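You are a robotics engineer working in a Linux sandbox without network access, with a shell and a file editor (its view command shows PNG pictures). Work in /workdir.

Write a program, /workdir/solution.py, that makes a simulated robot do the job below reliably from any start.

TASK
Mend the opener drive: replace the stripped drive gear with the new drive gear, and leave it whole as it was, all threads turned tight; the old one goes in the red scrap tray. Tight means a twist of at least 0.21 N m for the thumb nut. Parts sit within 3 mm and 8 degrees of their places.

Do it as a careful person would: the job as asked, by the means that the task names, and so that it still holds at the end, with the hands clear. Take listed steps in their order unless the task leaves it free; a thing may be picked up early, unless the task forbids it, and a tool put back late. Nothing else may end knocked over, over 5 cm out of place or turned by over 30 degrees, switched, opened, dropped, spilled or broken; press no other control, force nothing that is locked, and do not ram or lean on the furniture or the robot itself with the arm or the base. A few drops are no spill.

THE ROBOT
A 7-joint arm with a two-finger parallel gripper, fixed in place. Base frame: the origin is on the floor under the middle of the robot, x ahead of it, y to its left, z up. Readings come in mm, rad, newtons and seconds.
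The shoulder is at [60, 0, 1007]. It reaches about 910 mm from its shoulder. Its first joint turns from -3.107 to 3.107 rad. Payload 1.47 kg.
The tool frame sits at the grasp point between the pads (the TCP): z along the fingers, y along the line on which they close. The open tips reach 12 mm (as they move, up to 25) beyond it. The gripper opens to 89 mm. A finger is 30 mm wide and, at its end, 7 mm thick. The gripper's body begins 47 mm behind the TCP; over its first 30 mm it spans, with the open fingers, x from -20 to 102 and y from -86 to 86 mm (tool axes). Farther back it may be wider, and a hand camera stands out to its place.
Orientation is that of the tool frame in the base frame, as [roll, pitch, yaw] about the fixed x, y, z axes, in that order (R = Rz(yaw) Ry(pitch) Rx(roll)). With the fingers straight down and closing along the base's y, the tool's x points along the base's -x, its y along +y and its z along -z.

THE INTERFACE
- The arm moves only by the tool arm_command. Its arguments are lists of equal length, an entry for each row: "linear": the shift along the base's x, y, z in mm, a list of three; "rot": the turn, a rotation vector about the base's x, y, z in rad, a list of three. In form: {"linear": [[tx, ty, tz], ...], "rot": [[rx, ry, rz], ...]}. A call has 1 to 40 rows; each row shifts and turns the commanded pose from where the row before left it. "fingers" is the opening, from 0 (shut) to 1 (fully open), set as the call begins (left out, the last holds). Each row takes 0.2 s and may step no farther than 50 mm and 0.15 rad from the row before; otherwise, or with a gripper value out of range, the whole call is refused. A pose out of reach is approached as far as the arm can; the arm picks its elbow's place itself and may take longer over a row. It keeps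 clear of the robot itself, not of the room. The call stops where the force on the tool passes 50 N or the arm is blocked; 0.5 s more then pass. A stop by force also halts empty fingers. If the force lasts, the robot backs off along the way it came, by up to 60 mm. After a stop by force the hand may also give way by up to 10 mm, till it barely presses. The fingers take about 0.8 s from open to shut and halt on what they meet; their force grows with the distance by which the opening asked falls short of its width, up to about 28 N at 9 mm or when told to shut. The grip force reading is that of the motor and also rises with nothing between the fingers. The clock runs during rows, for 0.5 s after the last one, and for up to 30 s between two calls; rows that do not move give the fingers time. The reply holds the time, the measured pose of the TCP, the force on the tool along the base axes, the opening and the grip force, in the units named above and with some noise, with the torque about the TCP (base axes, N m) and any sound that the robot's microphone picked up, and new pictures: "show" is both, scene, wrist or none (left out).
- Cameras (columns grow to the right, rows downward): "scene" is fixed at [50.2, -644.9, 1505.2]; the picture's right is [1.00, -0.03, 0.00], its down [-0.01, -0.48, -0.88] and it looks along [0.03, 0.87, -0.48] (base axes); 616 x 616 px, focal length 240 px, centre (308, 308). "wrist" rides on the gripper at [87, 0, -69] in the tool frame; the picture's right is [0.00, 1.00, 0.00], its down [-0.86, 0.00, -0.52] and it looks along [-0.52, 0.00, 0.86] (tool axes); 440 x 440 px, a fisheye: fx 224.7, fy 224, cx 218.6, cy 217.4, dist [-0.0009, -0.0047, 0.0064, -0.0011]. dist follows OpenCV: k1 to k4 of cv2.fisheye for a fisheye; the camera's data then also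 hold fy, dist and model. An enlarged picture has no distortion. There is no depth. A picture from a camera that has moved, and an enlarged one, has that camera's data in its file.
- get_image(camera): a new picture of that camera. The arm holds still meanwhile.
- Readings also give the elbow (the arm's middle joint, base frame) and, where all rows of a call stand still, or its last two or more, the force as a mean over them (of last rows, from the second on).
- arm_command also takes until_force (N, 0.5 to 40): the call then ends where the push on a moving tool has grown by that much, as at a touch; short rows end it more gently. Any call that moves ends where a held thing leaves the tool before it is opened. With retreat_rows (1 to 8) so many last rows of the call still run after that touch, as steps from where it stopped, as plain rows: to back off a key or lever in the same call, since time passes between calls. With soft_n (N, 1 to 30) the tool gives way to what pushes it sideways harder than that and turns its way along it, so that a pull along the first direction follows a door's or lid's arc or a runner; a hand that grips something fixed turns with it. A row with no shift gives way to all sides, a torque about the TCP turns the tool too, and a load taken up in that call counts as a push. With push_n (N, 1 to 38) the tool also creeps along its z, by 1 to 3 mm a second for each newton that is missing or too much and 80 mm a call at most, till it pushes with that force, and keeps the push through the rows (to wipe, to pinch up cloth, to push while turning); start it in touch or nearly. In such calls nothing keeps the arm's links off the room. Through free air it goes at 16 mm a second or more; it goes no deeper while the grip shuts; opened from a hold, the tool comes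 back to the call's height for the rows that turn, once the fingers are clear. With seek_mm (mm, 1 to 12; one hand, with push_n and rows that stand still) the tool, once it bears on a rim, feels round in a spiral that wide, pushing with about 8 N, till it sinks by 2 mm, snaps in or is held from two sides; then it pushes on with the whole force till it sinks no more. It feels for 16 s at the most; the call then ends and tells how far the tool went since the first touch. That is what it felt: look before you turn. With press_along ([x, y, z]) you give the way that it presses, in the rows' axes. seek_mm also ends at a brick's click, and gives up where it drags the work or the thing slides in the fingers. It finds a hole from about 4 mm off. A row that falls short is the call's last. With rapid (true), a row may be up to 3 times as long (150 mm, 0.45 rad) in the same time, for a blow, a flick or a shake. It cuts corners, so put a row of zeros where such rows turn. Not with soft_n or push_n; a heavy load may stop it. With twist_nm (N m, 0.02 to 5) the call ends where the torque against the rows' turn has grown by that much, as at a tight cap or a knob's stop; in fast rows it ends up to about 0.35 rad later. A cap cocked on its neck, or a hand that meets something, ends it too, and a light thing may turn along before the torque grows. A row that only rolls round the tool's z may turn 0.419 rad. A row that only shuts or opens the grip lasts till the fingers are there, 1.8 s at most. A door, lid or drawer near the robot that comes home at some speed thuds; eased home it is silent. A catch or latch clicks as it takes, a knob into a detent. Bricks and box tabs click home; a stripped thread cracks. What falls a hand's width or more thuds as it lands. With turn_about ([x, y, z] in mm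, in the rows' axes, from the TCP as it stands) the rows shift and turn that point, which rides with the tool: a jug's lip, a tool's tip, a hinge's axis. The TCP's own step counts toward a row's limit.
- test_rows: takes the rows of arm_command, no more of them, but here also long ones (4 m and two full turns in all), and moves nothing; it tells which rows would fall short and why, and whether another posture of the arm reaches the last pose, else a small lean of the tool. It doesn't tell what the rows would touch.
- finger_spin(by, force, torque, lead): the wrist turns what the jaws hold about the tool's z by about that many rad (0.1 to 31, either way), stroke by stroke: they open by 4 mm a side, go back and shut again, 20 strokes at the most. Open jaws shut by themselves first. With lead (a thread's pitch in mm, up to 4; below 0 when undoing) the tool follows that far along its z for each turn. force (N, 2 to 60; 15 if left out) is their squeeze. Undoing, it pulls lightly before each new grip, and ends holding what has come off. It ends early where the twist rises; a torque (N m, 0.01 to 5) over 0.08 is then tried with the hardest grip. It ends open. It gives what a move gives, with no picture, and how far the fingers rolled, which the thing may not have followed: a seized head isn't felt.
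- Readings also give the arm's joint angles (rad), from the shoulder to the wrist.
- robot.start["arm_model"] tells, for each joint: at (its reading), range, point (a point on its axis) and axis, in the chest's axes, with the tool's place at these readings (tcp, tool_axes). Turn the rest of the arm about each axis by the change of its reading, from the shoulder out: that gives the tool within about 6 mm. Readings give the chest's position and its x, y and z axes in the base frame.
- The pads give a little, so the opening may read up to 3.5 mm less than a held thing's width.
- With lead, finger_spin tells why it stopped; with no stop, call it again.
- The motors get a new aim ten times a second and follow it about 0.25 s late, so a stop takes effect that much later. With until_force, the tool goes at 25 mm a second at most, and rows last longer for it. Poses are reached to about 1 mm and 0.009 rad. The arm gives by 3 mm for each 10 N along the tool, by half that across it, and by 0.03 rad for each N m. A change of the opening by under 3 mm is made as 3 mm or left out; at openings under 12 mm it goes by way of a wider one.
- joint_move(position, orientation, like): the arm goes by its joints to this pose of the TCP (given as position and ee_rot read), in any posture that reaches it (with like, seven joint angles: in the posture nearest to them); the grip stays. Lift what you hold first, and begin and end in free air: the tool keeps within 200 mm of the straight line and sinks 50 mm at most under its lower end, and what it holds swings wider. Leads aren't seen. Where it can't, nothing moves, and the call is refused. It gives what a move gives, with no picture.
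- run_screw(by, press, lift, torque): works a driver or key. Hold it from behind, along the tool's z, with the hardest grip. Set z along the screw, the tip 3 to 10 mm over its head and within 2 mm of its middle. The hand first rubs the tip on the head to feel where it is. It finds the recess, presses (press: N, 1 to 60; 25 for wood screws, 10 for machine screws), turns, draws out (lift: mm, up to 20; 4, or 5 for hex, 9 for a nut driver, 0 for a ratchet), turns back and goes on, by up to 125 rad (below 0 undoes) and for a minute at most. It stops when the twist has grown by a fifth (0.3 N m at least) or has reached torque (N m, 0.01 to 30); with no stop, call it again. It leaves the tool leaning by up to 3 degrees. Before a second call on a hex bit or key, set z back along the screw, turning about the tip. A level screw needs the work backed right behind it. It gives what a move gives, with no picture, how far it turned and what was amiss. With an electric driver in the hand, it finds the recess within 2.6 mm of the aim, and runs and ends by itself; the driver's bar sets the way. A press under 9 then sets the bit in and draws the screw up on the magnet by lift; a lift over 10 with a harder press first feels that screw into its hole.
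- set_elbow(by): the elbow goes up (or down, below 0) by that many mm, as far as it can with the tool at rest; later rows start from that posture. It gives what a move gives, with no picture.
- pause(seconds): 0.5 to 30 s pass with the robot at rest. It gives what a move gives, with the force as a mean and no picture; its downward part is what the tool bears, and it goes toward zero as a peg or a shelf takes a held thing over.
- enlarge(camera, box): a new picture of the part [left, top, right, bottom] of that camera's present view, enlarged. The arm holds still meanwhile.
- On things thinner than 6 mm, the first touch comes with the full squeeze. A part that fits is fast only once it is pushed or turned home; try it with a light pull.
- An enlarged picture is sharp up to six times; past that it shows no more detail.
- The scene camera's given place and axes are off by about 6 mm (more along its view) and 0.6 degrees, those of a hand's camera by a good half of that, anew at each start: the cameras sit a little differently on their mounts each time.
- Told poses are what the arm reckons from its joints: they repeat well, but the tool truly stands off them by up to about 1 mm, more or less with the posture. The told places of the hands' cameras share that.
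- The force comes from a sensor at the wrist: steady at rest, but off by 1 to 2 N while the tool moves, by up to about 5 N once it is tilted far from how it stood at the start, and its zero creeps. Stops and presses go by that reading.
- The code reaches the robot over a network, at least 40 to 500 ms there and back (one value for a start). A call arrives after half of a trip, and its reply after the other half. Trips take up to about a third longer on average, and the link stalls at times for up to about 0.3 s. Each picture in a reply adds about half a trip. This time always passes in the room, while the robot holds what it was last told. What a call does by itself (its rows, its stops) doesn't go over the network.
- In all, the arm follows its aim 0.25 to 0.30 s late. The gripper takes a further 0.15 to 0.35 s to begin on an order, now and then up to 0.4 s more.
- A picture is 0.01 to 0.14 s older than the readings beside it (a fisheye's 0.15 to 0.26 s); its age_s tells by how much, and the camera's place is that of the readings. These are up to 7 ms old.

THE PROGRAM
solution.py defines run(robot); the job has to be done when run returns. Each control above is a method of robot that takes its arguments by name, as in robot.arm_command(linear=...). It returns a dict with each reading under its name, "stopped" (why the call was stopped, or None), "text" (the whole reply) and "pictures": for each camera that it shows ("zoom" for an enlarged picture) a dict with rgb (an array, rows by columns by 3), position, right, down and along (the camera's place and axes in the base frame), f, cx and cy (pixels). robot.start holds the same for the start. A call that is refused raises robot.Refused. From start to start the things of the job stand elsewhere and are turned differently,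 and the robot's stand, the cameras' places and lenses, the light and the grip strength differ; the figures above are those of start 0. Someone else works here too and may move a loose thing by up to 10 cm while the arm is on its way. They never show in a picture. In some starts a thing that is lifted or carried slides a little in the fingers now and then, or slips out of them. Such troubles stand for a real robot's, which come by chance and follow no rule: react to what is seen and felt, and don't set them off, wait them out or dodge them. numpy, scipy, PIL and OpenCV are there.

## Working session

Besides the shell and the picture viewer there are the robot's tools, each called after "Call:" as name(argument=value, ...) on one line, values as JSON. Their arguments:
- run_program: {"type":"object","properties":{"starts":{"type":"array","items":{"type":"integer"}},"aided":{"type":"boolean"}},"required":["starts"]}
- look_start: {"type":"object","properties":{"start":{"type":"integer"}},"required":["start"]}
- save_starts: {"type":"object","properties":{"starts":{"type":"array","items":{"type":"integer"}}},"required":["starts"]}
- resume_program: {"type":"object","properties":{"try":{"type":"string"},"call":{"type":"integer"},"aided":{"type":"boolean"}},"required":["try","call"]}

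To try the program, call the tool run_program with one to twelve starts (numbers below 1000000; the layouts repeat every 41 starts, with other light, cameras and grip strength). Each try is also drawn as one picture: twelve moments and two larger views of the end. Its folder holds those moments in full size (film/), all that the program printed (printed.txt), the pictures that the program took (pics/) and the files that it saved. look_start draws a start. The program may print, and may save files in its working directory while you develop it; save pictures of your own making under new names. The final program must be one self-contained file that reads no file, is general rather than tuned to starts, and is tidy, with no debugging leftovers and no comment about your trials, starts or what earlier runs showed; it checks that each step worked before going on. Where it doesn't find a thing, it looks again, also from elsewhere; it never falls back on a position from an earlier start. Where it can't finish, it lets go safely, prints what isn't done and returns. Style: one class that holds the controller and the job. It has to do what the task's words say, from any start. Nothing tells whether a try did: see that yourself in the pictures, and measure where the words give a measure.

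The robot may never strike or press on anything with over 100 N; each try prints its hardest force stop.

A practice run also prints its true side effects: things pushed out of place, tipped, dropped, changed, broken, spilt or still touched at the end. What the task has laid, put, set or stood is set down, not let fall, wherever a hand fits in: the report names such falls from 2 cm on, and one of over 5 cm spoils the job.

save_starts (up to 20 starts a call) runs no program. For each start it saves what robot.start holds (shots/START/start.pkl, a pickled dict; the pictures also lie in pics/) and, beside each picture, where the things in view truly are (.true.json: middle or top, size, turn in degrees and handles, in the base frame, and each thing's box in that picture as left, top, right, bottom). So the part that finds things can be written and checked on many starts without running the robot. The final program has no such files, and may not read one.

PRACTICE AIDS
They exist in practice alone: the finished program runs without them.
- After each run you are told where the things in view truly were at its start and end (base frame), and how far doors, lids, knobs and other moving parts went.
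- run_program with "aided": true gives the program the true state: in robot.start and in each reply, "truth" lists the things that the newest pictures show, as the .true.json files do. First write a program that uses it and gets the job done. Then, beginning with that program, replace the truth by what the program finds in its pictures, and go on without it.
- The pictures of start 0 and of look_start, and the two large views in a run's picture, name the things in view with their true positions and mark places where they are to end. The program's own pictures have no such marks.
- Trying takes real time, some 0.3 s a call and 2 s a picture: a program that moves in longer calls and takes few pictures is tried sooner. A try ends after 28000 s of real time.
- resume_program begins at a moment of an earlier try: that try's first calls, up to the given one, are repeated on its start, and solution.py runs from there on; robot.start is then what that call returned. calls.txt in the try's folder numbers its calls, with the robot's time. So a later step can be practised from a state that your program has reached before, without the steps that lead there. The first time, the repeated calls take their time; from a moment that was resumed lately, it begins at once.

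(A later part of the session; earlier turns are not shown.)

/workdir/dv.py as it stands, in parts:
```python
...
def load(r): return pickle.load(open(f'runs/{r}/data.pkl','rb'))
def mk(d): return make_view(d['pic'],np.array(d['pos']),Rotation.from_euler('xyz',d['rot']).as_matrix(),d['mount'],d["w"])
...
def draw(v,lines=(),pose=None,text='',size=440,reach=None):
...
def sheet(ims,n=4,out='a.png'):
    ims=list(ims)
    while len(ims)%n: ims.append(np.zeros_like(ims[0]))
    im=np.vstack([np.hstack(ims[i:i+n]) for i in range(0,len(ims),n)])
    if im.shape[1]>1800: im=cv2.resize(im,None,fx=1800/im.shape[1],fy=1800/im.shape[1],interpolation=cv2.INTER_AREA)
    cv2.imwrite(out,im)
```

```bash
cd /workdir; ls runs | tail -12; for r in runs/023_*; do echo == $r; grep -n -E " J \[|plan_spot|plan_rest|Stopped|RAISED|out of reach" $r/printed.txt | sed -E 's/ F \[[^]]*\] T [^ ]+//' | cut -c1-260 | head -50; done
```

```text
021_start20
021_start21
021_start6
022_start10
022_start13
022_start4
022_start7
022_start8
022_start9
023_start42
023_start43
023_start51
== runs/023_start42
162:    > plan_spot (False)  t244 call 141
163:      > plan_rest ()  t244 call 141
164:      < plan_rest (-0.02, 0.00)  cpu 0.0
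165:    < plan_spot ([533.7   72.38 739.82], -1.57, -0.02)  cpu 0.2
175:    > plan_rest ()  t256 call 147
176:    < plan_rest (-0.02, 0.00)  cpu 0.0
201:  > plan_spot (False)  t280 call 163
202:  < plan_spot ([505.54 121.29 739.82], -3.14, -1.32)  cpu 0.2
203:  . 164 t286 [-57.45  38.76   0.26] [ 1.   -1.   -1.57] () -> [476.0, 121.4, 904.9] w 28.7 q7 0.51 J [-1.719, -0.634, 2.36, 2.904, 0.546, -1.253, 0.51]  
209:  . 167 t291 [  0.     0.   -90.58] [ 0. -0. -0.] () -> [475.9, 121.7, 813.9] w 28.7 q7 0.803 J [-1.815, -1.082, 2.543, 2.752, 0.646, -1.351, 0.803]  
210:  . 168 t293 [  0.     0.   -37.82] [-0.  0. -0.] ((until_force, 6)) -> [476.2, 122.1, 777.2] w 28.7 q7 0.948 J [-1.738, -1.276, 2.545, 2.681, 0.709, -1.3, 0.948]  
211:  . 169 t296 [  0.   0. -20.] [ 0. -0.  0.] ((until_force, 3)) -> [476.2, 122.0, 763.6] w 28.7 q7 0.958 J [-1.744, -1.326, 2.569, 2.642, 0.74, -1.302, 0.958] stopped in row 12: the force on the tool changed by as much as was asked; the commanded po 
212:  . 170 t298 [0. 0. 0.] [0. 0. 0.] ((fingers, 0.47)) -> [476.2, 122.1, 763.6] w 42.3 q7 0.958 J [-1.744, -1.326, 2.569, 2.642, 0.74, -1.302, 0.958]  
213:  . 171 t300 [  0.     0.   139.22] [ 0. -0.  0.] () -> [475.6, 122.1, 903.5] w 42.3 q7 0.658 J [-1.56, -0.749, 2.217, 2.92, 0.508, -1.189, 0.658]  
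243:  > plan_spot (False)  t355 call 206
244:  < plan_spot ([512.57 114.32 739.82], -1.57, -1.00)  cpu 0.2
245:  . 207 t360 [  3.83 -24.83   0.  ] [ 0.8  -0.79  1.57] () -> [511.8, 95.0, 910.5] w 28.7 q7 -1.166 J [-1.511, 1.527, 1.583, 2.206, -0.642, 0.991, -1.166]  
246:  . 208 t361 [0.22 0.87 0.  ] [ 0. -0.  0.] () -> [511.6, 96.9, 910.0] w 28.7 q7 -1.162 J [-1.51, 1.525, 1.581, 2.21, -0.644, 0.986, -1.162]  
252:  . 211 t365 [  0.42   0.   -94.82] [0. 0. 0.] () -> [512.8, 96.2, 816.1] w 28.7 q7 -1.271 J [-1.489, 1.599, 1.377, 2.192, -0.759, 0.899, -1.271]  
253:  . 212 t368 [  0.   0. -38.] [ 0. -0. -0.] ((until_force, 6)) -> [512.7, 96.7, 776.8] w 28.7 q7 -1.311 J [-1.473, 1.641, 1.299, 2.164, -0.81, 0.871, -1.311]  
254:  . 213 t369 [0.   0.   0.38] [ 0.  0. -0.] ((until_force, 6)) -> [512.9, 96.5, 778.0] w 28.7 q7 -1.311 J [-1.473, 1.641, 1.302, 2.166, -0.808, 0.873, -1.311]  
255:  . 214 t372 [  0.   0. -20.] [-0.  0. -0.] ((until_force, 3)) -> [513.0, 96.8, 768.0] w 28.7 q7 -1.321 J [-1.466, 1.644, 1.281, 2.159, -0.819, 0.86, -1.321] stopped in row 10: the force on the tool changed by as much as was asked; the commanded po 
256:  . 215 t373 [0. 0. 0.] [0. 0. 0.] ((fingers, 0.47)) -> [513.0, 96.7, 768.0] w 42.0 q7 -1.321 J [-1.466, 1.644, 1.281, 2.157, -0.819, 0.86, -1.321]  
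257:  . 216 t375 [  0.     0.   134.82] [-0.  0. -0.] () -> [512.7, 95.9, 903.4] w 42.0 q7 -1.164 J [-1.508, 1.529, 1.569, 2.208, -0.66, 0.984, -1.164]  
290:    > plan_spot (False)  t422 call 247
291:      > plan_rest ()  t422 call 247
292:      < plan_rest (0.01, 0.00)  cpu 0.0
293:    < plan_spot ([526.76  51.36 739.82], -1.57, 0.01)  cpu 0.2
304:    > plan_rest ()  t434 call 253
305:    < plan_rest (0.01, 0.00)  cpu 0.0
330:  > plan_spot (False)  t459 call 269
331:  < plan_spot ([ 604.36 -144.4   739.82], -3.14, -1.32)  cpu 0.2
332:  . 270 t464 [  48.56 -205.79    0.  ] [ 1.   -1.   -1.57] () -> [574.9, -144.8, 904.5] w 31.6 q7 -0.466 J [-1.264, 0.731, 0.798, 2.588, -0.436, -1.073, -0.466]  
339:  . 273 t468 [  0.     0.   -89.76] [-0.  0.  0.] () -> [575.6, -144.5, 814.3] w 31.6 q7 -0.602 J [-1.134, 1.045, 0.627, 2.45, -0.527, -1.196, -0.602]  
340:  . 274 t470 [  0.     0.   -37.79] [ 0. -0. -0.] ((until_force, 6)) -> [575.5, -144.2, 777.1] w 31.6 q7 -0.628 J [-1.1, 1.166, 0.571, 2.372, -0.572, -1.225, -0.628]  
341:  . 275 t472 [  0.   0. -20.] [-0.  0.  0.] ((until_force, 3)) -> [575.5, -144.2, 773.7] w 31.6 q7 -0.63 J [-1.096, 1.176, 0.565, 2.363, -0.578, -1.227, -0.63] stopped in row 5: the force on the tool changed by as much as was asked; the commanded pos 
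342:  > plan_spot (False)  t472 call 275
343:  < plan_spot ([505.76  51.3  739.82], -3.14, -1.32)  cpu 0.3
344:  . 276 t475 [  0.     0.   129.12] [-0.  0.  0.] () -> [575.6, -144.2, 901.8] w 31.6 q7 -0.445 J [-1.234, 0.724, 0.766, 2.581, -0.445, -1.082, -0.445]  
345:  . 277 t476 [0.   0.   0.42] [-0.  0.  0.] () -> [575.6, -144.0, 902.7] w 31.6 q7 -0.443 J [-1.236, 0.723, 0.768, 2.581, -0.445, -1.082, -0.443]  
346:  . 278 t479 [-98.6 195.7   0. ] [ 0. -0. -0.] () -> [476.4, 51.5, 902.4] w 31.6 q7 -0.192 J [-0.232, 0.565, 0.506, 2.913, 0.257, -1.649, -0.192]  
357:  . 282 t484 [  0.     0.   -87.71] [ 0.  0. -0.] () -> [476.9, 51.9, 814.9] w 31.6 q7 0.73 J [0.929, 1.093, -0.557, 2.773, 0.414, -1.653, 0.73]  
358:  . 283 t486 [  0.    -0.09 -38.  ] [ 0.  0. -0.] ((until_force, 6)) -> [476.5, 51.4, 776.5] w 31.6 q7 0.812 J [0.941, 1.258, -0.518, 2.681, 0.496, -1.66, 0.812]  
359:  . 284 t489 [  0.   0. -20.] [0. 0. 0.] ((until_force, 3)) -> [476.7, 51.7, 765.3] w 31.6 q7 1.101 J [1.204, 1.457, -0.646, 2.684, 0.583, -1.518, 1.101] stopped in row 11: the force on the tool changed by as much as was asked; the commanded po 
360:  . 285 t491 [0. 0. 0.] [0. 0. 0.] ((fingers, 0.49)) -> [476.8, 51.7, 765.3] w 43.5 q7 1.101 J [1.204, 1.456, -0.646, 2.684, 0.583, -1.52, 1.101]  
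361:  . 286 t493 [  0.     0.   137.52] [0. 0. 0.] () -> [476.6, 51.9, 902.1] w 43.5 q7 0.958 J [1.403, 1.005, -1.114, 2.976, 0.157, -1.415, 0.958]  
369:  . 295 t507 [-40.26  89.88   0.02] [-0.   -0.   -1.57] ((fingers, 0.50)) -> [515.9, 43.0, 901.9] w 43.5 q7 3.061   ['out of reach, approached as far as the arm can: row 7 (row 7: joint 6, 7 at its end (1 is at the shoulder); short by 8.0 mm and 0.122 rad)
372:  . 299 t510 [  75.3  -133.44  102.92] [ 0.   -0.   -0.85] ((fingers, 1.00)) -> [515.6, 40.7, 903.0] w 88.7 q7 3.06   ['out of reach, approached as far as the arm can: row 1 (row 1: joint 6, 7 at its end (1 is at the shoulder); short by 24.0 mm and 0.122 r
375:  . 303 t517 [ 75.29 -31.14 101.82] [-0.01 -0.    2.3 ] ((fingers, 1.00)) -> [587.0, 11.3, 1001.8] w 88.7 q7 1.655   ['out of reach, approached as far as the arm can: row 18 (row 18: joint 5, 6 at its end (1 is at the shoulder); short by 5.0 mm and 0.07 ra
378:  . 307 t520 [93.89 -1.46  3.02] [ 0.01  0.01 -1.48] ((fingers, 1.00)) -> [588.8, 11.3, 1000.6] w 88.7 q7 1.712   ['out of reach, approached as far as the arm can: row 1 (row 1: joint 5, 6 at its end (1 is at the shoulder); short by 6.0 mm and 0.07 rad)']
== runs/023_start43
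148:    > plan_spot (False)  t213 call 129
149:      > plan_rest ()  t213 call 129
150:      < plan_rest (0.00, 0.00)  cpu 0.0
151:    < plan_spot ([289.42 392.97 740.5 ], -0.78, 0.00)  cpu 0.2
161:    > plan_rest ()  t225 call 135
162:    < plan_rest (0.00, 0.00)  cpu 0.0
186:  > plan_spot (False)  t250 call 150
187:  < plan_spot ([284.49 358.32 740.5 ], -0.78, -1.32)  cpu 0.2
188:  . 151 t255 [ 23.15 -63.04   0.  ] [ 1.11  1.11 -0.  ] () -> [304.9, 338.9, 904.9] w 29.4 q7 -2.574 J [0.222, 0.34, 0.176, 2.206, 1.075, 1.538, -2.574]  
189:  . 152 t256 [ 0.   -0.72  0.37] [ 0.  0. -0.] () -> [304.4, 337.9, 905.9] w 29.4 q7 -2.574 J [0.22, 0.335, 0.175, 2.21, 1.073, 1.539, -2.574]  
195:  . 155 t260 [  0.26   0.   -90.07] [ 0.  0. -0.] () -> [304.7, 337.9, 815.1] w 29.4 q7 -2.731 J [0.267, 0.576, 0.14, 2.154, 1.077, 1.436, -2.731]  
196:  . 156 t262 [  0.    0.  -37.9] [0. 0. 0.] ((until_force, 6)) -> [304.8, 338.1, 778.1] w 29.4 q7 -2.784 J [0.269, 0.684, 0.141, 2.112, 1.075, 1.398, -2.784]  
197:  . 157 t264 [  0.   0. -20.] [-0. -0. -0.] ((until_force, 3)) -> [304.6, 338.4, 773.3] w 29.4 q7 -2.789 J [0.271, 0.696, 0.143, 2.108, 1.075, 1.389, -2.789] stopped in row 5: the force on the tool changed by as much as was asked; the commanded pos 
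198:  > plan_spot (False)  t264 call 157
199:  < plan_spot ([220.11 422.63 740.5 ], -2.36, -1.32)  cpu 0.2
200:  . 158 t268 [  0.    0.  130.2] [-0. -0. -0.] () -> [306.3, 338.1, 903.3] w 29.4 q7 -2.578 J [0.222, 0.347, 0.173, 2.203, 1.072, 1.538, -2.578]  
201:  . 159 t270 [-0.44  0.    0.  ] [ 0. -0.  0.] () -> [305.2, 338.5, 903.1] w 29.4 q7 -2.578 J [0.223, 0.346, 0.175, 2.206, 1.073, 1.534, -2.578]  
202:  . 160 t272 [-105.9    63.96    0.  ] [ 0.    0.   -1.57] () -> [227.4, 384.9, 903.0] w 29.4 q7 -2.923 J [0.634, -0.326, 0.567, 2.936, 3.061, 0.848, -2.923]  ['out of reach, approached as far as the arm can: row 10 (row 10: joint 5 at its end (1 is at the
208:  . 163 t276 [-28.04  16.96 -87.2 ] [-0.   -0.   -0.41] () -> [228.7, 384.4, 902.1] w 29.4 q7 -2.944 J [0.677, -0.311, 0.51, 2.936, 3.054, 0.853, -2.944]  ['out of reach, approached as far as the arm can: row 1 (row 1: joint 5 at its end (1 is at the shoul
209:  . 164 t277 [ -29.34   17.46 -124.3 ] [-0.   -0.   -0.41] ((until_force, 6)) -> [228.8, 384.6, 900.2] w 29.4 q7 -3.042 J [0.939, -0.271, 0.211, 2.934, 3.054, 0.857, -3.042]  ['out of reach, approached as far as the arm can: row 1 (row 1: joint 5, 7 at its
210:  . 165 t280 [  0.   0. -20.] [-0. -0. -0.] ((until_force, 3)) -> [229.6, 384.5, 880.4] w 29.4 q7 -3.07 J [0.922, -0.175, 0.216, 2.937, 3.058, 0.953, -3.07]  
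211:  > plan_spot (False)  t280 call 165
212:  < plan_spot ([517.2  244.62 740.5 ], -0.78, -1.32)  cpu 0.2
213:  . 166 t282 [ 0.   0.  23.3] [ 0.  0. -0.] () -> [229.3, 384.6, 903.9] w 29.4 q7 -3.032 J [0.93, -0.288, 0.222, 2.932, 3.049, 0.838, -3.032]  
214:  . 167 t286 [ 309.17 -160.73    0.  ] [-0.   -0.    1.16] () -> [538.5, 224.3, 902.9] w 29.4 q7 -2.424 J [0.182, 0.974, -0.239, 1.155, 1.054, 2.1, -2.424]  
220:  . 170 t291 [  0.    0.  -87.7] [0. 0. 0.] () -> [538.8, 224.5, 816.0] w 29.4 q7 -2.519 J [0.185, 1.145, -0.243, 1.094, 1.052, 2.032, -2.519]  
221:  . 171 t293 [ -0.23  -0.03 -38.  ] [-0. -0. -0.] ((until_force, 6)) -> [538.4, 224.2, 777.6] w 29.4 q7 -2.539 J [0.171, 1.236, -0.223, 1.037, 1.042, 2.002, -2.539]  
222:  . 172 t296 [  0.   0. -20.] [ 0. -0. -0.] ((until_force, 3)) -> [538.2, 224.3, 766.0] w 29.4 q7 -2.543 J [0.166, 1.264, -0.216, 1.016, 1.04, 1.993, -2.543] stopped in row 11: the force on the tool changed by as much as was asked; the commanded po 
223:  . 173 t298 [0. 0. 0.] [0. 0. 0.] ((fingers, 0.47)) -> [538.2, 224.3, 765.9] w 41.6 q7 -2.543 J [0.168, 1.264, -0.216, 1.016, 1.04, 1.993, -2.543]  
224:  . 174 t300 [  0.    0.  137.5] [ 0. -0. -0.] () -> [538.7, 224.5, 903.5] w 41.6 q7 -2.424 J [0.175, 0.967, -0.227, 1.164, 1.045, 2.089, -2.424]  
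256:  > plan_spot (False)  t359 call 211
257:  < plan_spot ([338.97 313.81 740.5 ], -0.78, -1.00)  cpu 0.2
258:  . 212 t363 [-162.64   53.62    0.  ] [0.88 0.88 0.  ] () -> [351.6, 301.2, 912.6] w 29.4 q7 -2.517 J [1.054, 0.278, -0.75, 2.136, 0.997, 1.567, -2.517]  
264:  . 215 t367 [  0.06  -0.07 -95.62] [0. 0. 0.] () -> [351.8, 301.3, 816.7] w 29.4 q7 -2.723 J [0.986, 0.525, -0.668, 2.133, 1.131, 1.525, -2.723]  
265:  . 216 t370 [  0.    -0.17 -38.  ] [ 0. -0.  0.] ((until_force, 6)) -> [352.0, 301.0, 778.2] w 29.4 q7 -2.794 J [0.965, 0.634, -0.641, 2.108, 1.189, 1.515, -2.794]  
266:  . 217 t373 [  0.   0. -20.] [-0. -0.  0.] ((until_force, 3)) -> [352.2, 301.0, 766.2] w 29.4 q7 -2.813 J [0.951, 0.665, -0.621, 2.1, 1.204, 1.508, -2.813] stopped in row 11: the force on the tool changed by as much as was asked; the commanded po 
267:  . 218 t374 [0. 0. 0.] [0. 0. 0.] ((fingers, 0.47)) -> [352.2, 301.0, 766.2] w 41.6 q7 -2.813 J [0.951, 0.665, -0.621, 2.1, 1.204, 1.506, -2.813]  
268:  . 219 t376 [  0.    0.  137.3] [-0. -0.  0.] () -> [351.3, 301.0, 903.4] w 41.6 q7 -2.539 J [1.051, 0.298, -0.745, 2.143, 1.009, 1.56, -2.539]  
269:  . 220 t378 [0.36 0.   0.  ] [ 0. -0.  0.] () -> [352.2, 300.4, 903.1] w 41.6 q7 -2.541 J [1.045, 0.304, -0.745, 2.138, 1.009, 1.566, -2.541]  
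304:    > plan_spot (False)  t427 call 253
305:      > plan_rest ()  t427 call 253
306:      < plan_rest (0.01, 0.00)  cpu 0.0
307:    < plan_spot ([363.58 536.56 740.5 ], -0.78, 0.01)  cpu 0.2
318:    > plan_rest ()  t440 call 259
319:    < plan_rest (0.01, 0.00)  cpu 0.0
345:  > plan_spot (False)  t469 call 276
346:  < plan_spot ([522.14 249.57 740.5 ], -0.78, -1.32)  cpu 0.3
347:  . 277 t474 [ 185.99 -315.38    0.  ] [ 1.11  1.11 -0.  ] () -> [542.8, 229.4, 906.2] w 32.0 q7 -2.346 J [0.012, 0.97, 0.068, 1.148, 0.885, 1.988, -2.346]  
354:  . 280 t479 [  0.     0.   -90.12] [ 0. -0.  0.] () -> [543.2, 228.8, 815.4] w 32.0 q7 -2.433 J [0.016, 1.147, 0.077, 1.084, 0.838, 1.908, -2.433]  
355:  . 281 t481 [  0.   0. -38.] [ 0.  0. -0.] ((until_force, 6)) -> [542.3, 228.4, 777.1] w 32.0 q7 -2.468 J [0.038, 1.236, 0.042, 1.025, 0.852, 1.899, -2.468]  
== runs/023_start51
154:    > plan_spot (False)  t202 call 135
155:      > plan_rest ()  t202 call 135
156:      < plan_rest (0.01, 0.00)  cpu 0.0
157:    < plan_spot ([325.58 499.3  741.05], -0.79, 0.01)  cpu 0.2
159:  < set_down RAISED InterruptedError()
197:  > plan_spot (False)  t228 call 155
198:  < plan_spot ([320.59 464.65 741.05], -0.79, -1.32)  cpu 0.2
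199:  . 156 t232 [ 21.16 -66.57   0.  ] [1.11 1.11 0.  ] () -> [341.2, 444.0, 906.4] w 29.4 q7 -2.36 J [0.079, 0.602, 0.565, 1.918, 1.025, 1.302, -2.36]  
205:  . 159 t236 [  0.     0.   -90.47] [ 0. -0.  0.] () -> [340.4, 444.2, 815.6] w 29.4 q7 -2.48 J [0.124, 0.815, 0.522, 1.869, 0.979, 1.206, -2.48]  
206:  . 160 t236 [0.36 0.   0.  ] [ 0. -0. -0.] () -> [341.5, 444.1, 815.5] w 29.4 q7 -2.478 J [0.124, 0.815, 0.52, 1.866, 0.977, 1.206, -2.478]  
207:  . 161 t239 [  0.   0. -38.] [ 0. -0.  0.] ((until_force, 6)) -> [341.5, 444.4, 777.7] w 29.4 q7 -2.52 J [0.143, 0.913, 0.501, 1.824, 0.958, 1.176, -2.52]  
208:  . 162 t240 [  0.   0. -20.] [-0. -0.  0.] ((until_force, 3)) -> [341.1, 444.5, 772.3] w 29.4 q7 -2.525 J [0.147, 0.925, 0.499, 1.819, 0.955, 1.169, -2.525] stopped in row 6: the force on the tool changed by as much as was asked; the commanded pos 
209:  . 163 t242 [0. 0. 0.] [0. 0. 0.] ((fingers, 0.47)) -> [341.1, 444.5, 772.3] w 41.6 q7 -2.525 J [0.147, 0.923, 0.499, 1.819, 0.955, 1.169, -2.525]  
210:  . 164 t244 [  0.     0.   131.75] [-0. -0.  0.] () -> [340.4, 443.8, 904.7] w 41.6 q7 -2.353 J [0.054, 0.607, 0.595, 1.925, 1.009, 1.283, -2.353]  
211:  . 165 t244 [ 0.36  0.   -0.05] [ 0.  0. -0.] () -> [340.7, 444.0, 904.5] w 41.6 q7 -2.354 J [0.054, 0.611, 0.595, 1.923, 1.009, 1.285, -2.354]  
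243:  > plan_spot (False)  t293 call 202
244:  < plan_spot ([365.1  429.96 741.05], -0.79, -1.00)  cpu 0.2
245:  . 203 t296 [ 59.94 -50.16   0.  ] [0.89 0.88 0.  ] () -> [378.5, 417.4, 912.7] w 29.1 q7 -2.189 J [0.093, 0.468, 0.538, 1.888, 0.806, 1.216, -2.189]  
251:  . 206 t300 [  0.    -0.01 -95.48] [-0.  0. -0.] () -> [378.2, 416.6, 817.0] w 28.8 q7 -2.32 J [0.152, 0.654, 0.482, 1.894, 0.799, 1.075, -2.32]  
252:  . 207 t302 [  0.   0. -38.] [-0. -0.  0.] ((until_force, 6)) -> [379.0, 416.9, 778.7] w 28.8 q7 -2.363 J [0.166, 0.747, 0.471, 1.871, 0.787, 1.023, -2.363]  
253:  . 208 t304 [  0.   0. -20.] [-0.  0.  0.] ((until_force, 3)) -> [379.1, 417.0, 769.2] w 28.8 q7 -2.374 J [0.169, 0.77, 0.469, 1.864, 0.785, 1.011, -2.374] stopped in row 9: the force on the tool changed by as much as was asked; the commanded pos 
254:  . 209 t306 [0. 0. 0.] [0. 0. 0.] ((fingers, 0.47)) -> [379.1, 417.0, 769.2] w 41.9 q7 -2.374 J [0.169, 0.77, 0.469, 1.864, 0.785, 1.011, -2.374]  
255:  . 210 t308 [  0.     0.   134.85] [-0.  0.  0.] () -> [377.8, 416.8, 904.3] w 41.9 q7 -2.197 J [0.094, 0.478, 0.534, 1.895, 0.805, 1.201, -2.197]  
289:    > plan_spot (False)  t348 call 242
290:      > plan_rest ()  t348 call 242
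291:      < plan_rest (0.01, 0.00)  cpu 0.0
292:    < plan_spot ([325.58 499.3  741.05], -0.79, 0.01)  cpu 0.1
302:  < set_down RAISED InterruptedError()
342:  > plan_spot (False)  t384 call 268
343:  < plan_spot ([251.37 534.02 741.05], -0.79, -1.32)  cpu 0.2
344:  . 269 t388 [-64.02   1.38   0.  ] [ 1.11  1.11 -0.  ] () -> [272.3, 513.5, 906.6] w 31.7 q7 -2.224 J [-0.113, 0.829, 1.059, 2.004, 0.855, 0.881, -2.224]  
351:  . 272 t392 [  0.     0.   -89.59] [0. 0. 0.] () -> [273.0, 513.8, 817.0] w 31.7 q7 -2.34 J [-0.023, 1.025, 0.941, 1.948, 0.794, 0.81, -2.34]  
352:  . 273 t392 [-0.41  0.    0.  ] [0. 0. 0.] () -> [272.3, 513.4, 816.9] w 31.7 q7 -2.342 J [-0.023, 1.025, 0.941, 1.95, 0.794, 0.81, -2.342]  
353:  . 274 t395 [  0.   0. -38.] [-0.  0.  0.] ((until_force, 6)) -> [272.1, 513.5, 778.9] w 31.7 q7 -2.384 J [0.012, 1.108, 0.895, 1.909, 0.766, 0.787, -2.384]  
354:  . 275 t396 [  0.   0. -20.] [-0.  0. -0.] ((until_force, 3)) -> [272.2, 513.7, 778.6] w 31.7 q7 -2.389 J [0.01, 1.108, 0.897, 1.913, 0.768, 0.782, -2.389] stopped in row 3: the force on the tool changed by as much as was asked; the commanded pos 
355:  > plan_spot (False)  t396 call 275
356:  < plan_spot ([315.65 469.61 741.05], -0.79, -1.32)  cpu 0.2
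357:  . 276 t399 [  0.     0.   125.45] [-0.  0. -0.] () -> [272.1, 513.4, 903.5] w 31.7 q7 -2.217 J [-0.126, 0.852, 1.075, 2.009, 0.836, 0.862, -2.217]  
358:  . 277 t400 [ 64.28 -64.41   0.  ] [ 0. -0.  0.] () -> [336.6, 448.8, 903.7] w 31.7 q7 -2.201 J [-0.265, 0.834, 1.011, 1.958, 0.728, 1.056, -2.201]  
369:  . 281 t404 [  0.     0.   -87.36] [-0. -0. -0.] () -> [336.3, 449.2, 816.0] w 31.7 q7 -2.313 J [-0.164, 1.009, 0.883, 1.906, 0.675, 0.99, -2.313]  
370:  . 282 t406 [  0.     0.   -37.91] [0. 0. 0.] ((until_force, 6)) -> [336.9, 449.2, 778.3] w 31.7 q7 -2.351 J [-0.129, 1.094, 0.84, 1.864, 0.646, 0.967, -2.351]  
371:  . 283 t408 [  0.   0. -20.] [-0. -0.  0.] ((until_force, 3)) -> [336.4, 449.3, 773.2] w 31.7 q7 -2.356 J [-0.124, 1.105, 0.834, 1.859, 0.642, 0.962, -2.356] stopped in row 6: the force on the tool changed by as much as was asked; the commanded pos 
372:  . 284 t409 [0. 0. 0.] [0. 0. 0.] ((fingers, 0.49)) -> [336.5, 449.3, 773.2] w 43.5 q7 -2.356 J [-0.124, 1.105, 0.834, 1.859, 0.642, 0.962, -2.356]  
373:  . 285 t411 [  0.     0.   130.85] [-0. -0.  0.] () -> [336.3, 448.5, 903.9] w 43.5 q7 -2.199 J [-0.267, 0.831, 1.014, 1.963, 0.73, 1.052, -2.199]  
402:Stopped: hook grip failed. Not done: x, take off the shaft bracket, take off the bronze bushing, x, look at the scrap tray, scrap the stripped gear, fit the new drive gear, fit the bronze bushing, fit the shaft bracket, fit the limit gear, fit the thumb nu
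```

```bash
cd /workdir; python - <<'E'
import pickle,glob
s=pickle.load(open(sorted(glob.glob('shots/*/start.pkl'))[0],'rb'))
print(s['arm_model'])
print(s['joint angles'], s['position'], s['ee_rot'], s['elbow'])
print(sorted(int(p.split('/')[1]) for p in glob.glob('shots/*/start.pkl')))
E
```

```text
{'at': [0.80198, -0.11222, 0.01012, 1.78425, 0.00105, 1.46992, -2.32914], 'range': [[-3.05433, 3.05433], [-2.02458, 2.05949], [-3.05433, 3.05433], [-0.05236, 3.15905], [-3.05433, 3.05433], [-1.65806, 3.10669], [-3.05433, 3.05433]], 'point': [[60.0, 0.0, 0.0], [60.0, 0.0, 0.0], [37.2, -23.6, 291.2], [73.1, 14.3, 297.0], [312.9, 267.3, 339.5], [312.9, 267.3, 339.5], [365.2, 322.4, 242.5]], 'axis': [[0.0, 0.0, 1.0], [-0.7188, 0.6952, 0.0], [-0.0779, -0.0805, 0.9937], [-0.7257, 0.688, -0.0011], [0.6846, 0.7219, -0.101], [-0.7256, 0.6881, 0.0], [-0.0001, -0.0002, -1.0]], 'slides': [False, False, False, False, False, False, False], 'tcp': [365.1, 322.4, 92.7], 'tool_axes': [[-1.0, 0.0004, 0.0001], [0.0004, 1.0, -0.0002], [-0.0001, -0.0002, -1.0]]}
[0.803, -0.112, 0.01, 1.784, 0.002, 1.47, -2.33] [365.1, 322.3, 1099.8] [-3.141, 0.0, -3.141] [72.9, 14.2, 1304.0]
[0, 1, 2, 3, 4, 5, 6, 7, 8, 9, 10, 11, 12, 13, 14, 15, 16, 17, 18, 19, 20, 21, 22, 23, 24, 25, 26, 27, 28, 29, 30, 41, 42, 43, 44, 45, 46, 47, 48, 49, 50, 51, 52, 53, 54, 55, 56, 57, 58, 59, 60]
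```

```bash
cd /workdir; sed -n '195,198p;220,223p;354,358p' runs/023_start43/printed.txt | cut -c1-230; echo; sed -n '206,209p;351,354p;369,402p' runs/023_start51/printed.txt | cut -c1-230; echo;  sed -n '209,212p;252,290p;339,341p' runs/023_start42/printed.txt | cut -c1-230
```

```text
  . 155 t260 [  0.26   0.   -90.07] [ 0.  0. -0.] () -> [304.7, 337.9, 815.1] F [-1.0, 0.2, 0.5] T 0.0 w 29.4 q7 -2.731 J [0.267, 0.576, 0.14, 2.154, 1.077, 1.436, -2.731]  
  . 156 t262 [  0.    0.  -37.9] [0. 0. 0.] ((until_force, 6)) -> [304.8, 338.1, 778.1] F [-0.9, 0.2, 0.6] T 0.02 w 29.4 q7 -2.784 J [0.269, 0.684, 0.141, 2.112, 1.075, 1.398, -2.784]  
  . 157 t264 [  0.   0. -20.] [-0. -0. -0.] ((until_force, 3)) -> [304.6, 338.4, 773.3] F [-1.2, 0.3, 1.3] T 0.02 w 29.4 q7 -2.789 J [0.271, 0.696, 0.143, 2.108, 1.075, 1.389, -2.789] stopped in row 5: the force on the tool change
  > plan_spot (False)  t264 call 157
  . 170 t291 [  0.    0.  -87.7] [0. 0. 0.] () -> [538.8, 224.5, 816.0] F [-0.9, -0.1, 0.5] T 0.0 w 29.4 q7 -2.519 J [0.185, 1.145, -0.243, 1.094, 1.052, 2.032, -2.519]  
  . 171 t293 [ -0.23  -0.03 -38.  ] [-0. -0. -0.] ((until_force, 6)) -> [538.4, 224.2, 777.6] F [-1.0, 0.1, 0.5] T 0.01 w 29.4 q7 -2.539 J [0.171, 1.236, -0.223, 1.037, 1.042, 2.002, -2.539]  
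  . 172 t296 [  0.   0. -20.] [ 0. -0. -0.] ((until_force, 3)) -> [538.2, 224.3, 766.0] F [-0.9, -0.1, 1.0] T -0.01 w 29.4 q7 -2.543 J [0.166, 1.264, -0.216, 1.016, 1.04, 1.993, -2.543] stopped in row 11: the force on the tool cha
  . 173 t298 [0. 0. 0.] [0. 0. 0.] ((fingers, 0.47)) -> [538.2, 224.3, 765.9] F [-0.9, 0.1, 0.9] T 0.01 w 41.6 q7 -2.543 J [0.168, 1.264, -0.216, 1.016, 1.04, 1.993, -2.543]  
  . 280 t479 [  0.     0.   -90.12] [ 0. -0.  0.] () -> [543.2, 228.8, 815.4] F [-0.9, 0.3, 1.2] T 0.04 w 32.0 q7 -2.433 J [0.016, 1.147, 0.077, 1.084, 0.838, 1.908, -2.433]  
  . 281 t481 [  0.   0. -38.] [ 0.  0. -0.] ((until_force, 6)) -> [542.3, 228.4, 777.1] F [-0.9, 0.2, 1.0] T 0.03 w 32.0 q7 -2.468 J [0.038, 1.236, 0.042, 1.025, 0.852, 1.899, -2.468]  
  . 282 t484 [  0.   0. -20.] [-0. -0.  0.] ((until_force, 3)) -> [542.8, 228.8, 766.0] F [-1.0, 0.2, 1.8] T 0.03 w 32.0 q7 -2.471 J [0.037, 1.269, 0.045, 0.998, 0.846, 1.894, -2.471] stopped in row 10: the force on the tool chang
  . 283 t485 [0. 0. 0.] [0. 0. 0.] ((fingers, 0.49)) -> [542.8, 228.8, 766.0] F [-0.8, 0.3, 1.2] T 0.04 w 44.2 q7 -2.471 J [0.037, 1.269, 0.045, 0.998, 0.846, 1.894, -2.471]  
  . 284 t488 [  0.    0.  137.5] [-0. -0.  0.] () -> [542.0, 228.7, 903.0] F [-0.9, 0.3, 1.0] T 0.03 w 44.2 q7 -2.344 J [0.0, 0.969, 0.091, 1.159, 0.867, 1.972, -2.344]  

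  . 160 t236 [0.36 0.   0.  ] [ 0. -0. -0.] () -> [341.5, 444.1, 815.5] F [-0.6, -0.6, 0.2] T -0.15 w 29.4 q7 -2.478 J [0.124, 0.815, 0.52, 1.866, 0.977, 1.206, -2.478]  
  . 161 t239 [  0.   0. -38.] [ 0. -0.  0.] ((until_force, 6)) -> [341.5, 444.4, 777.7] F [-0.7, -0.4, 0.0] T -0.12 w 29.4 q7 -2.52 J [0.143, 0.913, 0.501, 1.824, 0.958, 1.176, -2.52]  
  . 162 t240 [  0.   0. -20.] [-0. -0.  0.] ((until_force, 3)) -> [341.1, 444.5, 772.3] F [-1.2, -0.3, 1.1] T -0.15 w 29.4 q7 -2.525 J [0.147, 0.925, 0.499, 1.819, 0.955, 1.169, -2.525] stopped in row 6: the force on the tool chan
  . 163 t242 [0. 0. 0.] [0. 0. 0.] ((fingers, 0.47)) -> [341.1, 444.5, 772.3] F [-0.8, -0.7, 0.6] T -0.17 w 41.6 q7 -2.525 J [0.147, 0.923, 0.499, 1.819, 0.955, 1.169, -2.525]  
  . 272 t392 [  0.     0.   -89.59] [0. 0. 0.] () -> [273.0, 513.8, 817.0] F [-0.2, -0.2, -0.1] T -0.09 w 31.7 q7 -2.34 J [-0.023, 1.025, 0.941, 1.948, 0.794, 0.81, -2.34]  
  . 273 t392 [-0.41  0.    0.  ] [0. 0. 0.] () -> [272.3, 513.4, 816.9] F [-0.3, -0.4, 0.0] T -0.11 w 31.7 q7 -2.342 J [-0.023, 1.025, 0.941, 1.95, 0.794, 0.81, -2.342]  
  . 274 t395 [  0.   0. -38.] [-0.  0.  0.] ((until_force, 6)) -> [272.1, 513.5, 778.9] F [-0.9, 0.2, 0.6] T -0.09 w 31.7 q7 -2.384 J [0.012, 1.108, 0.895, 1.909, 0.766, 0.787, -2.384]  
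  . 275 t396 [  0.   0. -20.] [-0.  0. -0.] ((until_force, 3)) -> [272.2, 513.7, 778.6] F [-0.1, -0.4, 1.0] T -0.06 w 31.7 q7 -2.389 J [0.01, 1.108, 0.897, 1.913, 0.768, 0.782, -2.389] stopped in row 3: the force on the tool chang
  . 281 t404 [  0.     0.   -87.36] [-0. -0. -0.] () -> [336.3, 449.2, 816.0] F [-0.6, -0.2, -0.2] T -0.09 w 31.7 q7 -2.313 J [-0.164, 1.009, 0.883, 1.906, 0.675, 0.99, -2.313]  
  . 282 t406 [  0.     0.   -37.91] [0. 0. 0.] ((until_force, 6)) -> [336.9, 449.2, 778.3] F [-0.7, 0.0, 0.2] T -0.09 w 31.7 q7 -2.351 J [-0.129, 1.094, 0.84, 1.864, 0.646, 0.967, -2.351]  
  . 283 t408 [  0.   0. -20.] [-0. -0.  0.] ((until_force, 3)) -> [336.4, 449.3, 773.2] F [-0.4, -0.6, 0.8] T -0.1 w 31.7 q7 -2.356 J [-0.124, 1.105, 0.834, 1.859, 0.642, 0.962, -2.356] stopped in row 6: the force on the tool chan
  . 284 t409 [0. 0. 0.] [0. 0. 0.] ((fingers, 0.49)) -> [336.5, 449.3, 773.2] F [-0.1, -0.4, 0.5] T -0.06 w 43.5 q7 -2.356 J [-0.124, 1.105, 0.834, 1.859, 0.642, 0.962, -2.356]  
  . 285 t411 [  0.     0.   130.85] [-0. -0.  0.] () -> [336.3, 448.5, 903.9] F [-0.8, -0.5, 0.2] T -0.15 w 43.5 q7 -2.199 J [-0.267, 0.831, 1.014, 1.963, 0.73, 1.052, -2.199]  
< set_down False  cpu 1.1
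  . 286 t414 [-20.65  20.66   0.  ] [-0.93 -0.93 -0.  ] ((fingers, 0.50)) -> [315.2, 470.0, 904.2] F [0.0, -0.1, -0.6] T -0.01 w 43.5 q7 -1.108   
  * view 60
  * view 61
  . 290 t419 [ 56.55 -14.2    0.  ] [-0.    0.   -1.57] ((fingers, 0.50)) -> [372.8, 455.9, 903.8] F [0.3, 0.0, -0.2] T -0.01 w 43.5 q7 0.298   
  * view 62
  * view 63
  . 294 t424 [-91.89  35.45   0.  ] [ 0.    0.   -1.57] ((fingers, 0.50)) -> [280.4, 489.8, 903.6] F [0.0, -0.1, -0.5] T -0.02 w 43.5 q7 1.998   
  . 295 t424 [0.   0.46 0.  ] [ 0. -0.  0.] ((fingers, 0.50)) -> [280.8, 490.9, 904.5] F [0.3, -0.4, -0.4] T -0.02 w 43.5 q7 1.997   
  * view 64
  * view 65
  . 299 t429 [200.75 -66.68 102.  ] [ 0. -0. -0.] ((fingers, 1.00)) -> [481.1, 425.2, 1006.2] F [0.0, -0.5, -0.6] T -0.01 w 89.0 q7 1.613   
  . 300 t430 [ 0.   -0.42  0.  ] [ 0.  0. -0.] ((fingers, 1.00)) -> [481.1, 424.4, 1006.6] F [0.1, -0.4, 0.2] T -0.02 w 89.0 q7 1.613   
  * view 66
  * view 67
  . 304 t438 [-70.64  70.78   0.  ] [-0.    0.    3.14] ((fingers, 1.00)) -> [411.3, 494.4, 1006.0] F [0.3, -0.3, -0.5] T -0.02 w 89.0 q7 -1.227   
  * view 68
  * view 69
  . 308 t442 [47.95 42.69  0.  ] [-0.   -0.   -1.57] ((fingers, 1.00)) -> [458.6, 538.0, 1005.6] F [0.0, -0.1, -0.9] T -0.02 w 89.0 q7 0.225   
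  * view 70
  * view 71
. 312 t447 [-143.84  -67.19 -102.  ] [-0.23  0.    1.57] ((fingers, 0.49)) -> [315.6, 469.3, 904.9] F [0.0, 0.1, -0.4] T -0.03 w 44.2 q7 -0.915   
. 313 t448 [-0.2   0.56 -0.25] [0. 0. 0.] ((fingers, 0.49)) -> [314.5, 469.8, 905.1] F [0.1, -0.2, -0.4] T -0.02 w 44.2 q7 -0.911   
. 314 t449 [  0.     0.06 -77.82] [-0. -0.  0.] () -> [315.1, 470.2, 826.1] F [0.2, -0.2, -0.9] T -0.01 w 44.2 q7 -0.812   
  * view 72
. 317 t453 [  0.   0. -50.] [0. 0. 0.] ((until_force, 8)) -> [315.0, 470.2, 777.0] F [0.0, -0.3, -0.5] T -0.01 w 44.2 q7 -0.754   
. 318 t454 [0. 0. 0.] [0. 0. 0.] ((fingers, 0.00)) -> [315.1, 470.2, 777.2] F [0.1, -0.2, -0.7] T -0.02 w 0.0 q7 -0.754   
. 319 t456 [0. 0. 0.] [0. 0. 0.] ((fingers, 0.49)) -> [315.1, 470.2, 777.2] F [0.2, -0.4, -0.6] T -0.01 w 44.2 q7 -0.754   
Stopped: hook grip failed. Not done: x, take off the shaft bracket, take off the bronze bushing, x, look at the scrap tray, scrap the stripped gear, fit the new drive gear, fit the bronze bushing, fit the shaft bracket, fit the li

  . 167 t291 [  0.     0.   -90.58] [ 0. -0. -0.] () -> [475.9, 121.7, 813.9] F [0.5, -0.4, -0.5] T 0.05 w 28.7 q7 0.803 J [-1.815, -1.082, 2.543, 2.752, 0.646, -1.351, 0.803]  
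  . 168 t293 [  0.     0.   -37.82] [-0.  0. -0.] ((until_force, 6)) -> [476.2, 122.1, 777.2] F [0.5, -0.1, -0.3] T -0.01 w 28.7 q7 0.948 J [-1.738, -1.276, 2.545, 2.681, 0.709, -1.3, 0.948]  
  . 169 t296 [  0.   0. -20.] [ 0. -0.  0.] ((until_force, 3)) -> [476.2, 122.0, 763.6] F [0.3, -0.3, 0.5] T 0.01 w 28.7 q7 0.958 J [-1.744, -1.326, 2.569, 2.642, 0.74, -1.302, 0.958] stopped in row 12: the force on the tool chang
  . 170 t298 [0. 0. 0.] [0. 0. 0.] ((fingers, 0.47)) -> [476.2, 122.1, 763.6] F [0.5, -0.3, 0.2] T 0.03 w 42.3 q7 0.958 J [-1.744, -1.326, 2.569, 2.642, 0.74, -1.302, 0.958]  
  . 211 t365 [  0.42   0.   -94.82] [0. 0. 0.] () -> [512.8, 96.2, 816.1] F [0.4, -0.2, -0.2] T 0.03 w 28.7 q7 -1.271 J [-1.489, 1.599, 1.377, 2.192, -0.759, 0.899, -1.271]  
  . 212 t368 [  0.   0. -38.] [ 0. -0. -0.] ((until_force, 6)) -> [512.7, 96.7, 776.8] F [0.3, -0.1, -0.3] T 0.02 w 28.7 q7 -1.311 J [-1.473, 1.641, 1.299, 2.164, -0.81, 0.871, -1.311]  
  . 213 t369 [0.   0.   0.38] [ 0.  0. -0.] ((until_force, 6)) -> [512.9, 96.5, 778.0] F [0.4, 0.1, -0.4] T 0.03 w 28.7 q7 -1.311 J [-1.473, 1.641, 1.302, 2.166, -0.808, 0.873, -1.311]  
  . 214 t372 [  0.   0. -20.] [-0.  0. -0.] ((until_force, 3)) -> [513.0, 96.8, 768.0] F [0.4, 0.5, 1.3] T 0.04 w 28.7 q7 -1.321 J [-1.466, 1.644, 1.281, 2.159, -0.819, 0.86, -1.321] stopped in row 10: the force on the tool change
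  . 215 t373 [0. 0. 0.] [0. 0. 0.] ((fingers, 0.47)) -> [513.0, 96.7, 768.0] F [0.4, 0.0, 0.5] T 0.02 w 42.0 q7 -1.321 J [-1.466, 1.644, 1.281, 2.157, -0.819, 0.86, -1.321]  
  . 216 t375 [  0.     0.   134.82] [-0.  0. -0.] () -> [512.7, 95.9, 903.4] F [0.6, 0.0, 0.2] T 0.05 w 42.0 q7 -1.164 J [-1.508, 1.529, 1.569, 2.208, -0.66, 0.984, -1.164]  
< set_down False  cpu 0.5
  . 217 t378 [-0.06 17.85  0.  ] [-1. -0.  0.] ((fingers, 0.50)) -> [512.8, 113.3, 902.9] F [0.0, -0.4, 0.4] T -0.03 w 45.2 q7 -0.707   
  . 218 t379 [0.   0.42 0.  ] [ 0. -0.  0.] ((fingers, 0.50)) -> [513.1, 114.4, 903.1] F [0.2, -0.4, 0.1] T -0.02 w 45.2 q7 -0.707   
  * view 37
  * view 38
  . 222 t384 [ 30.15 -49.91   0.  ] [-0.   -0.   -1.57] ((fingers, 0.50)) -> [542.7, 64.5, 903.2] F [0.2, -0.1, 0.1] T -0.02 w 45.2 q7 0.55   
  * view 39
  * view 40
  . 226 t390 [-40.28  89.88   0.  ] [ 0.    0.   -1.57] ((fingers, 0.50)) -> [502.2, 154.0, 903.1] F [0.1, -0.6, 0.5] T -0.03 w 45.2 q7 2.068   
  * view 41
  * view 42
  . 230 t395 [  88.76 -244.73  102.  ] [0. 0. 0.] ((fingers, 1.00)) -> [591.3, -90.8, 1005.0] F [0.2, 0.1, 0.2] T -0.02 w 88.7 q7 1.607   
  * view 43
  * view 44
  . 234 t403 [ -0.31 100.     0.  ] [ 0.   -0.    3.14] ((fingers, 1.00)) -> [591.2, 9.6, 1005.1] F [0.3, -0.2, 0.3] T -0.02 w 88.7 q7 -1.045   
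  * view 45
  * view 46
  . 238 t408 [90.    0.28  0.  ] [ 0.   -0.   -1.57] ((fingers, 1.00)) -> [681.2, 9.2, 1004.6] F [0.0, -0.5, 0.0] T -0.03 w 88.7 q7 0.337   
  * view 47
  * view 48
> bring (limit, None)  t410 call 241
  > pick (limit)  t410 call 241
    . 242 t414 [ -30.     -0.06 -102.  ] [0.   0.   1.57] ((fingers, 0.49)) -> [651.2, 10.1, 903.7] F [0.3, -0.2, 0.1] T -0.02 w 44.1 q7 -1.04   
    . 243 t416 [  0.     0.   -39.77] [-0.  0. -0.] ((until_force, 8)) -> [651.1, 9.9, 863.9] F [0.2, -0.1, 0.3] T -0.01 w 44.1 q7 -1.019   
    . 244 t418 [0. 0. 0.] [0. 0. 0.] ((fingers, 0.00)) -> [650.9, 9.7, 863.7] F [0.1, -0.1, 0.4] T -0.02 w 31.9 q7 -1.019   
    . 245 t420 [ 0.   0.  39.9] [0. 0. 0.] () -> [651.2, 9.8, 903.8] F [0.3, -0.4, -0.1] T -0.03 w 31.9 q7 -1.04   
  < pick True  cpu 0.0
  > measure_hold ()  t420 call 245
    * view 49
    ~ fit P([651.48   9.52 875.62] yaw -89.7 tilt 0.4 sc 0.96)
  < measure_hold True ERR [ 1.48 -0.54 39.62] yaw 0.3 tilt 0.4 vs 0 hold P([-0.33  0.39 27.38] yaw 179.9 tilt 179.7 sc -1.00) pitch 0.005 cpu 0.1
  > set_down ()  t422 call 247
    > plan_spot (False)  t422 call 247
  . 273 t468 [  0.     0.   -89.76] [-0.  0.  0.] () -> [575.6, -144.5, 814.3] F [0.4, -0.5, -0.1] T 0.04 w 31.6 q7 -0.602 J [-1.134, 1.045, 0.627, 2.45, -0.527, -1.196, -0.602]  
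  . 274 t470 [  0.     0.   -37.79] [ 0. -0. -0.] ((until_force, 6)) -> [575.5, -144.2, 777.1] F [0.4, -0.4, 0.2] T 0.04 w 31.6 q7 -0.628 J [-1.1, 1.166, 0.571, 2.372, -0.572, -1.225, -0.628]  
  . 275 t472 [  0.   0. -20.] [-0.  0.  0.] ((until_force, 3)) -> [575.5, -144.2, 773.7] F [0.7, -0.4, 0.1] T 0.03 w 31.6 q7 -0.63 J [-1.096, 1.176, 0.565, 2.363, -0.578, -1.227, -0.63] stopped in row 5: the force on the tool chan
```

View /workdir/runs/023_start51/film.png

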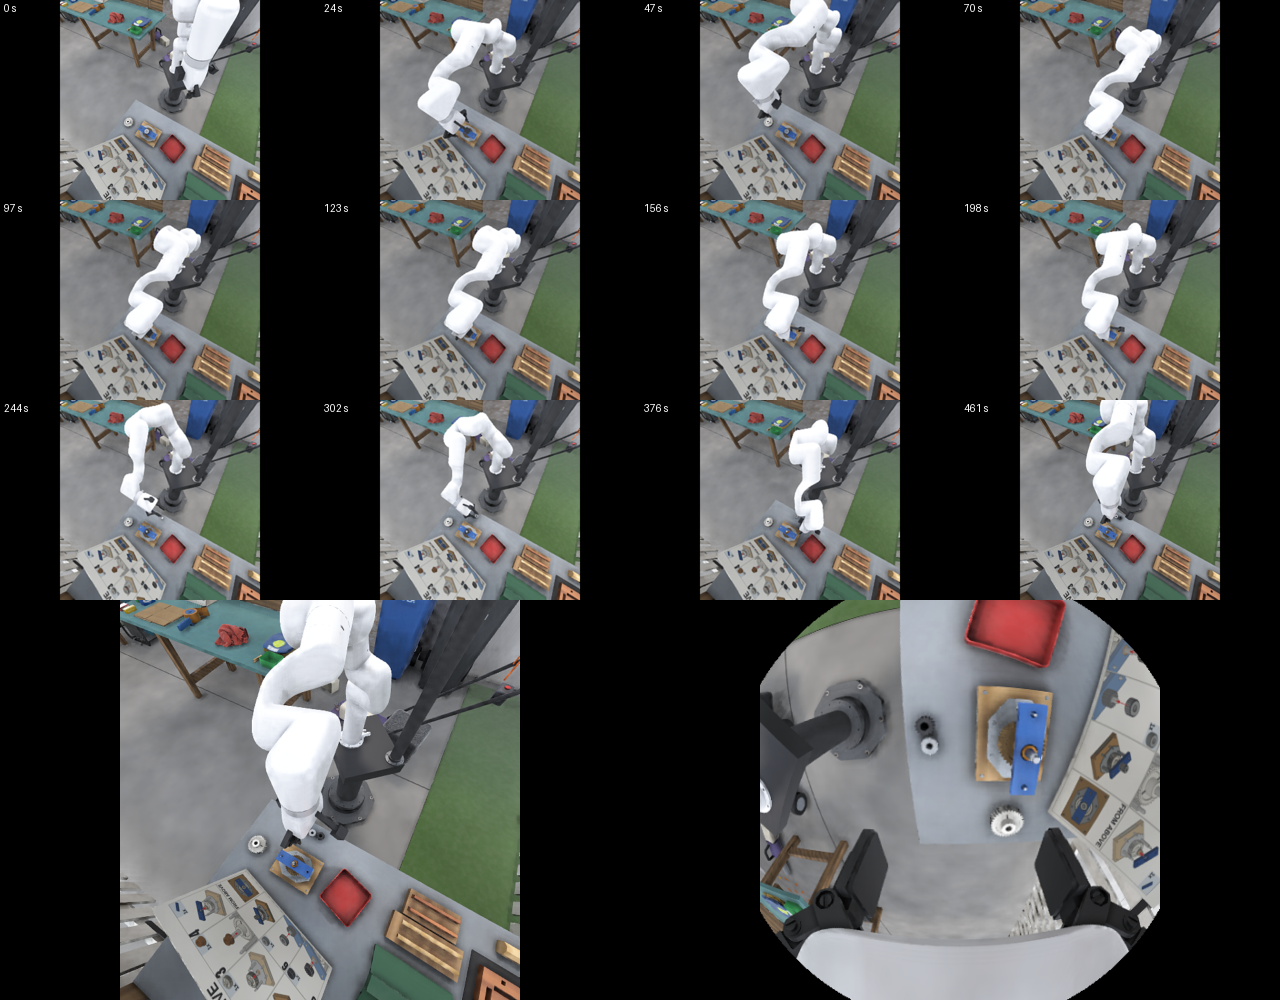

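```bash
cd /workdir; python - <<'E'
from dv import *
for r in ('023_start42','023_start43','023_start51'):
    D=load(r); print(r,[d['tag'] for d in D if 'survey' in d['tag'] or 'tip' in d['tag']])
D=load('023_start43')
ks=[k for k,d in enumerate(D) if 'survey_nut' in d['tag']][:12]
sheet([draw(mk(D[k]),text=D[k]['tag']) for k in ks],4)
E
```

```text
023_start42 ['19_tip_nut_', '20_tiphold_nut', '22_survey_nut_', '23_survey_nut_', '24_survey_nut_', '25_survey_nut_', '26_survey_nut_', '27_survey_nut_', '28_survey_nut_', '29_survey_nut_', '30_survey_nut_', '31_survey_nut_', '32_survey_nut_', '33_survey_nut_', '34_tip_nut_', '35_tiphold_nut', '37_survey_nut_', '38_survey_nut_', '39_survey_nut_', '40_survey_nut_', '41_survey_nut_', '42_survey_nut_', '43_survey_nut_', '44_survey_nut_', '45_survey_nut_', '46_survey_nut_', '47_survey_nut_', '48_survey_nut_', '53_tip_limit_', '54_tiphold_limit', '58_survey_limit_', '59_survey_limit_', '60_survey_limit_', '61_survey_limit_', '62_survey_limit_', '63_survey_limit_', '64_survey_limit_', '65_survey_limit_', '66_survey_limit_', '67_survey_limit_', '68_survey_limit_', '69_survey_limit_', '70_tip_limit_', '71_tiphold_limit', '81_survey_limit_', '82_survey_limit_', '83_survey_limit_', '84_survey_limit_', '85_survey_limit_', '86_survey_limit_', '87_survey_limit_', '88_survey_limit_', '89_survey_limit_', '90_survey_limit_', '91_survey_limit_', '92_survey_limit_', '99_tip_bush_']
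023_start43 ['18_tip_nut_', '19_tiphold_nut', '23_survey_nut_', '24_survey_nut_', '25_survey_nut_', '26_survey_nut_', '27_survey_nut_', '28_survey_nut_', '29_survey_nut_', '30_survey_nut_', '31_survey_nut_', '32_survey_nut_', '33_survey_nut_', '34_survey_nut_', '35_tip_nut_', '36_tiphold_nut', '38_survey_nut_', '39_survey_nut_', '40_survey_nut_', '41_survey_nut_', '42_survey_nut_', '43_survey_nut_', '44_survey_nut_', '45_survey_nut_', '46_survey_nut_', '47_survey_nut_', '48_survey_nut_', '49_survey_nut_', '54_tip_limit_', '55_tiphold_limit', '57_survey_limit_', '58_survey_limit_', '59_survey_limit_', '60_survey_limit_', '61_survey_limit_', '62_survey_limit_', '63_survey_limit_', '64_survey_limit_', '65_survey_limit_', '66_survey_limit_', '67_survey_limit_', '68_survey_limit_', '69_tip_limit_', '70_tiphold_limit', '72_survey_limit_', '73_survey_limit_', '74_survey_limit_', '75_survey_limit_', '76_survey_limit_', '77_survey_limit_', '78_survey_limit_', '79_survey_limit_', '80_survey_limit_', '81_survey_limit_', '82_survey_limit_', '83_survey_limit_', '90_tip_bush_']
023_start51 ['19_tip_nut_', '20_tiphold_nut', '22_survey_nut_', '23_survey_nut_', '24_survey_nut_', '25_survey_nut_', '26_survey_nut_', '27_survey_nut_', '28_survey_nut_', '29_survey_nut_', '30_survey_nut_', '31_survey_nut_', '32_survey_nut_', '33_survey_nut_', '34_tip_nut_', '35_tiphold_nut', '37_survey_nut_', '38_survey_nut_', '39_survey_nut_', '40_survey_nut_', '41_survey_nut_', '42_survey_nut_', '43_survey_nut_', '44_survey_nut_', '45_survey_nut_', '46_survey_nut_', '47_survey_nut_', '48_survey_nut_', '55_tip_limit_', '56_tiphold_limit', '60_survey_limit_', '61_survey_limit_', '62_survey_limit_', '63_survey_limit_', '64_survey_limit_', '65_survey_limit_', '66_survey_limit_', '67_survey_limit_', '68_survey_limit_',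 '69_survey_limit_', '70_survey_limit_', '71_survey_limit_', '72_tip_limit_']
```

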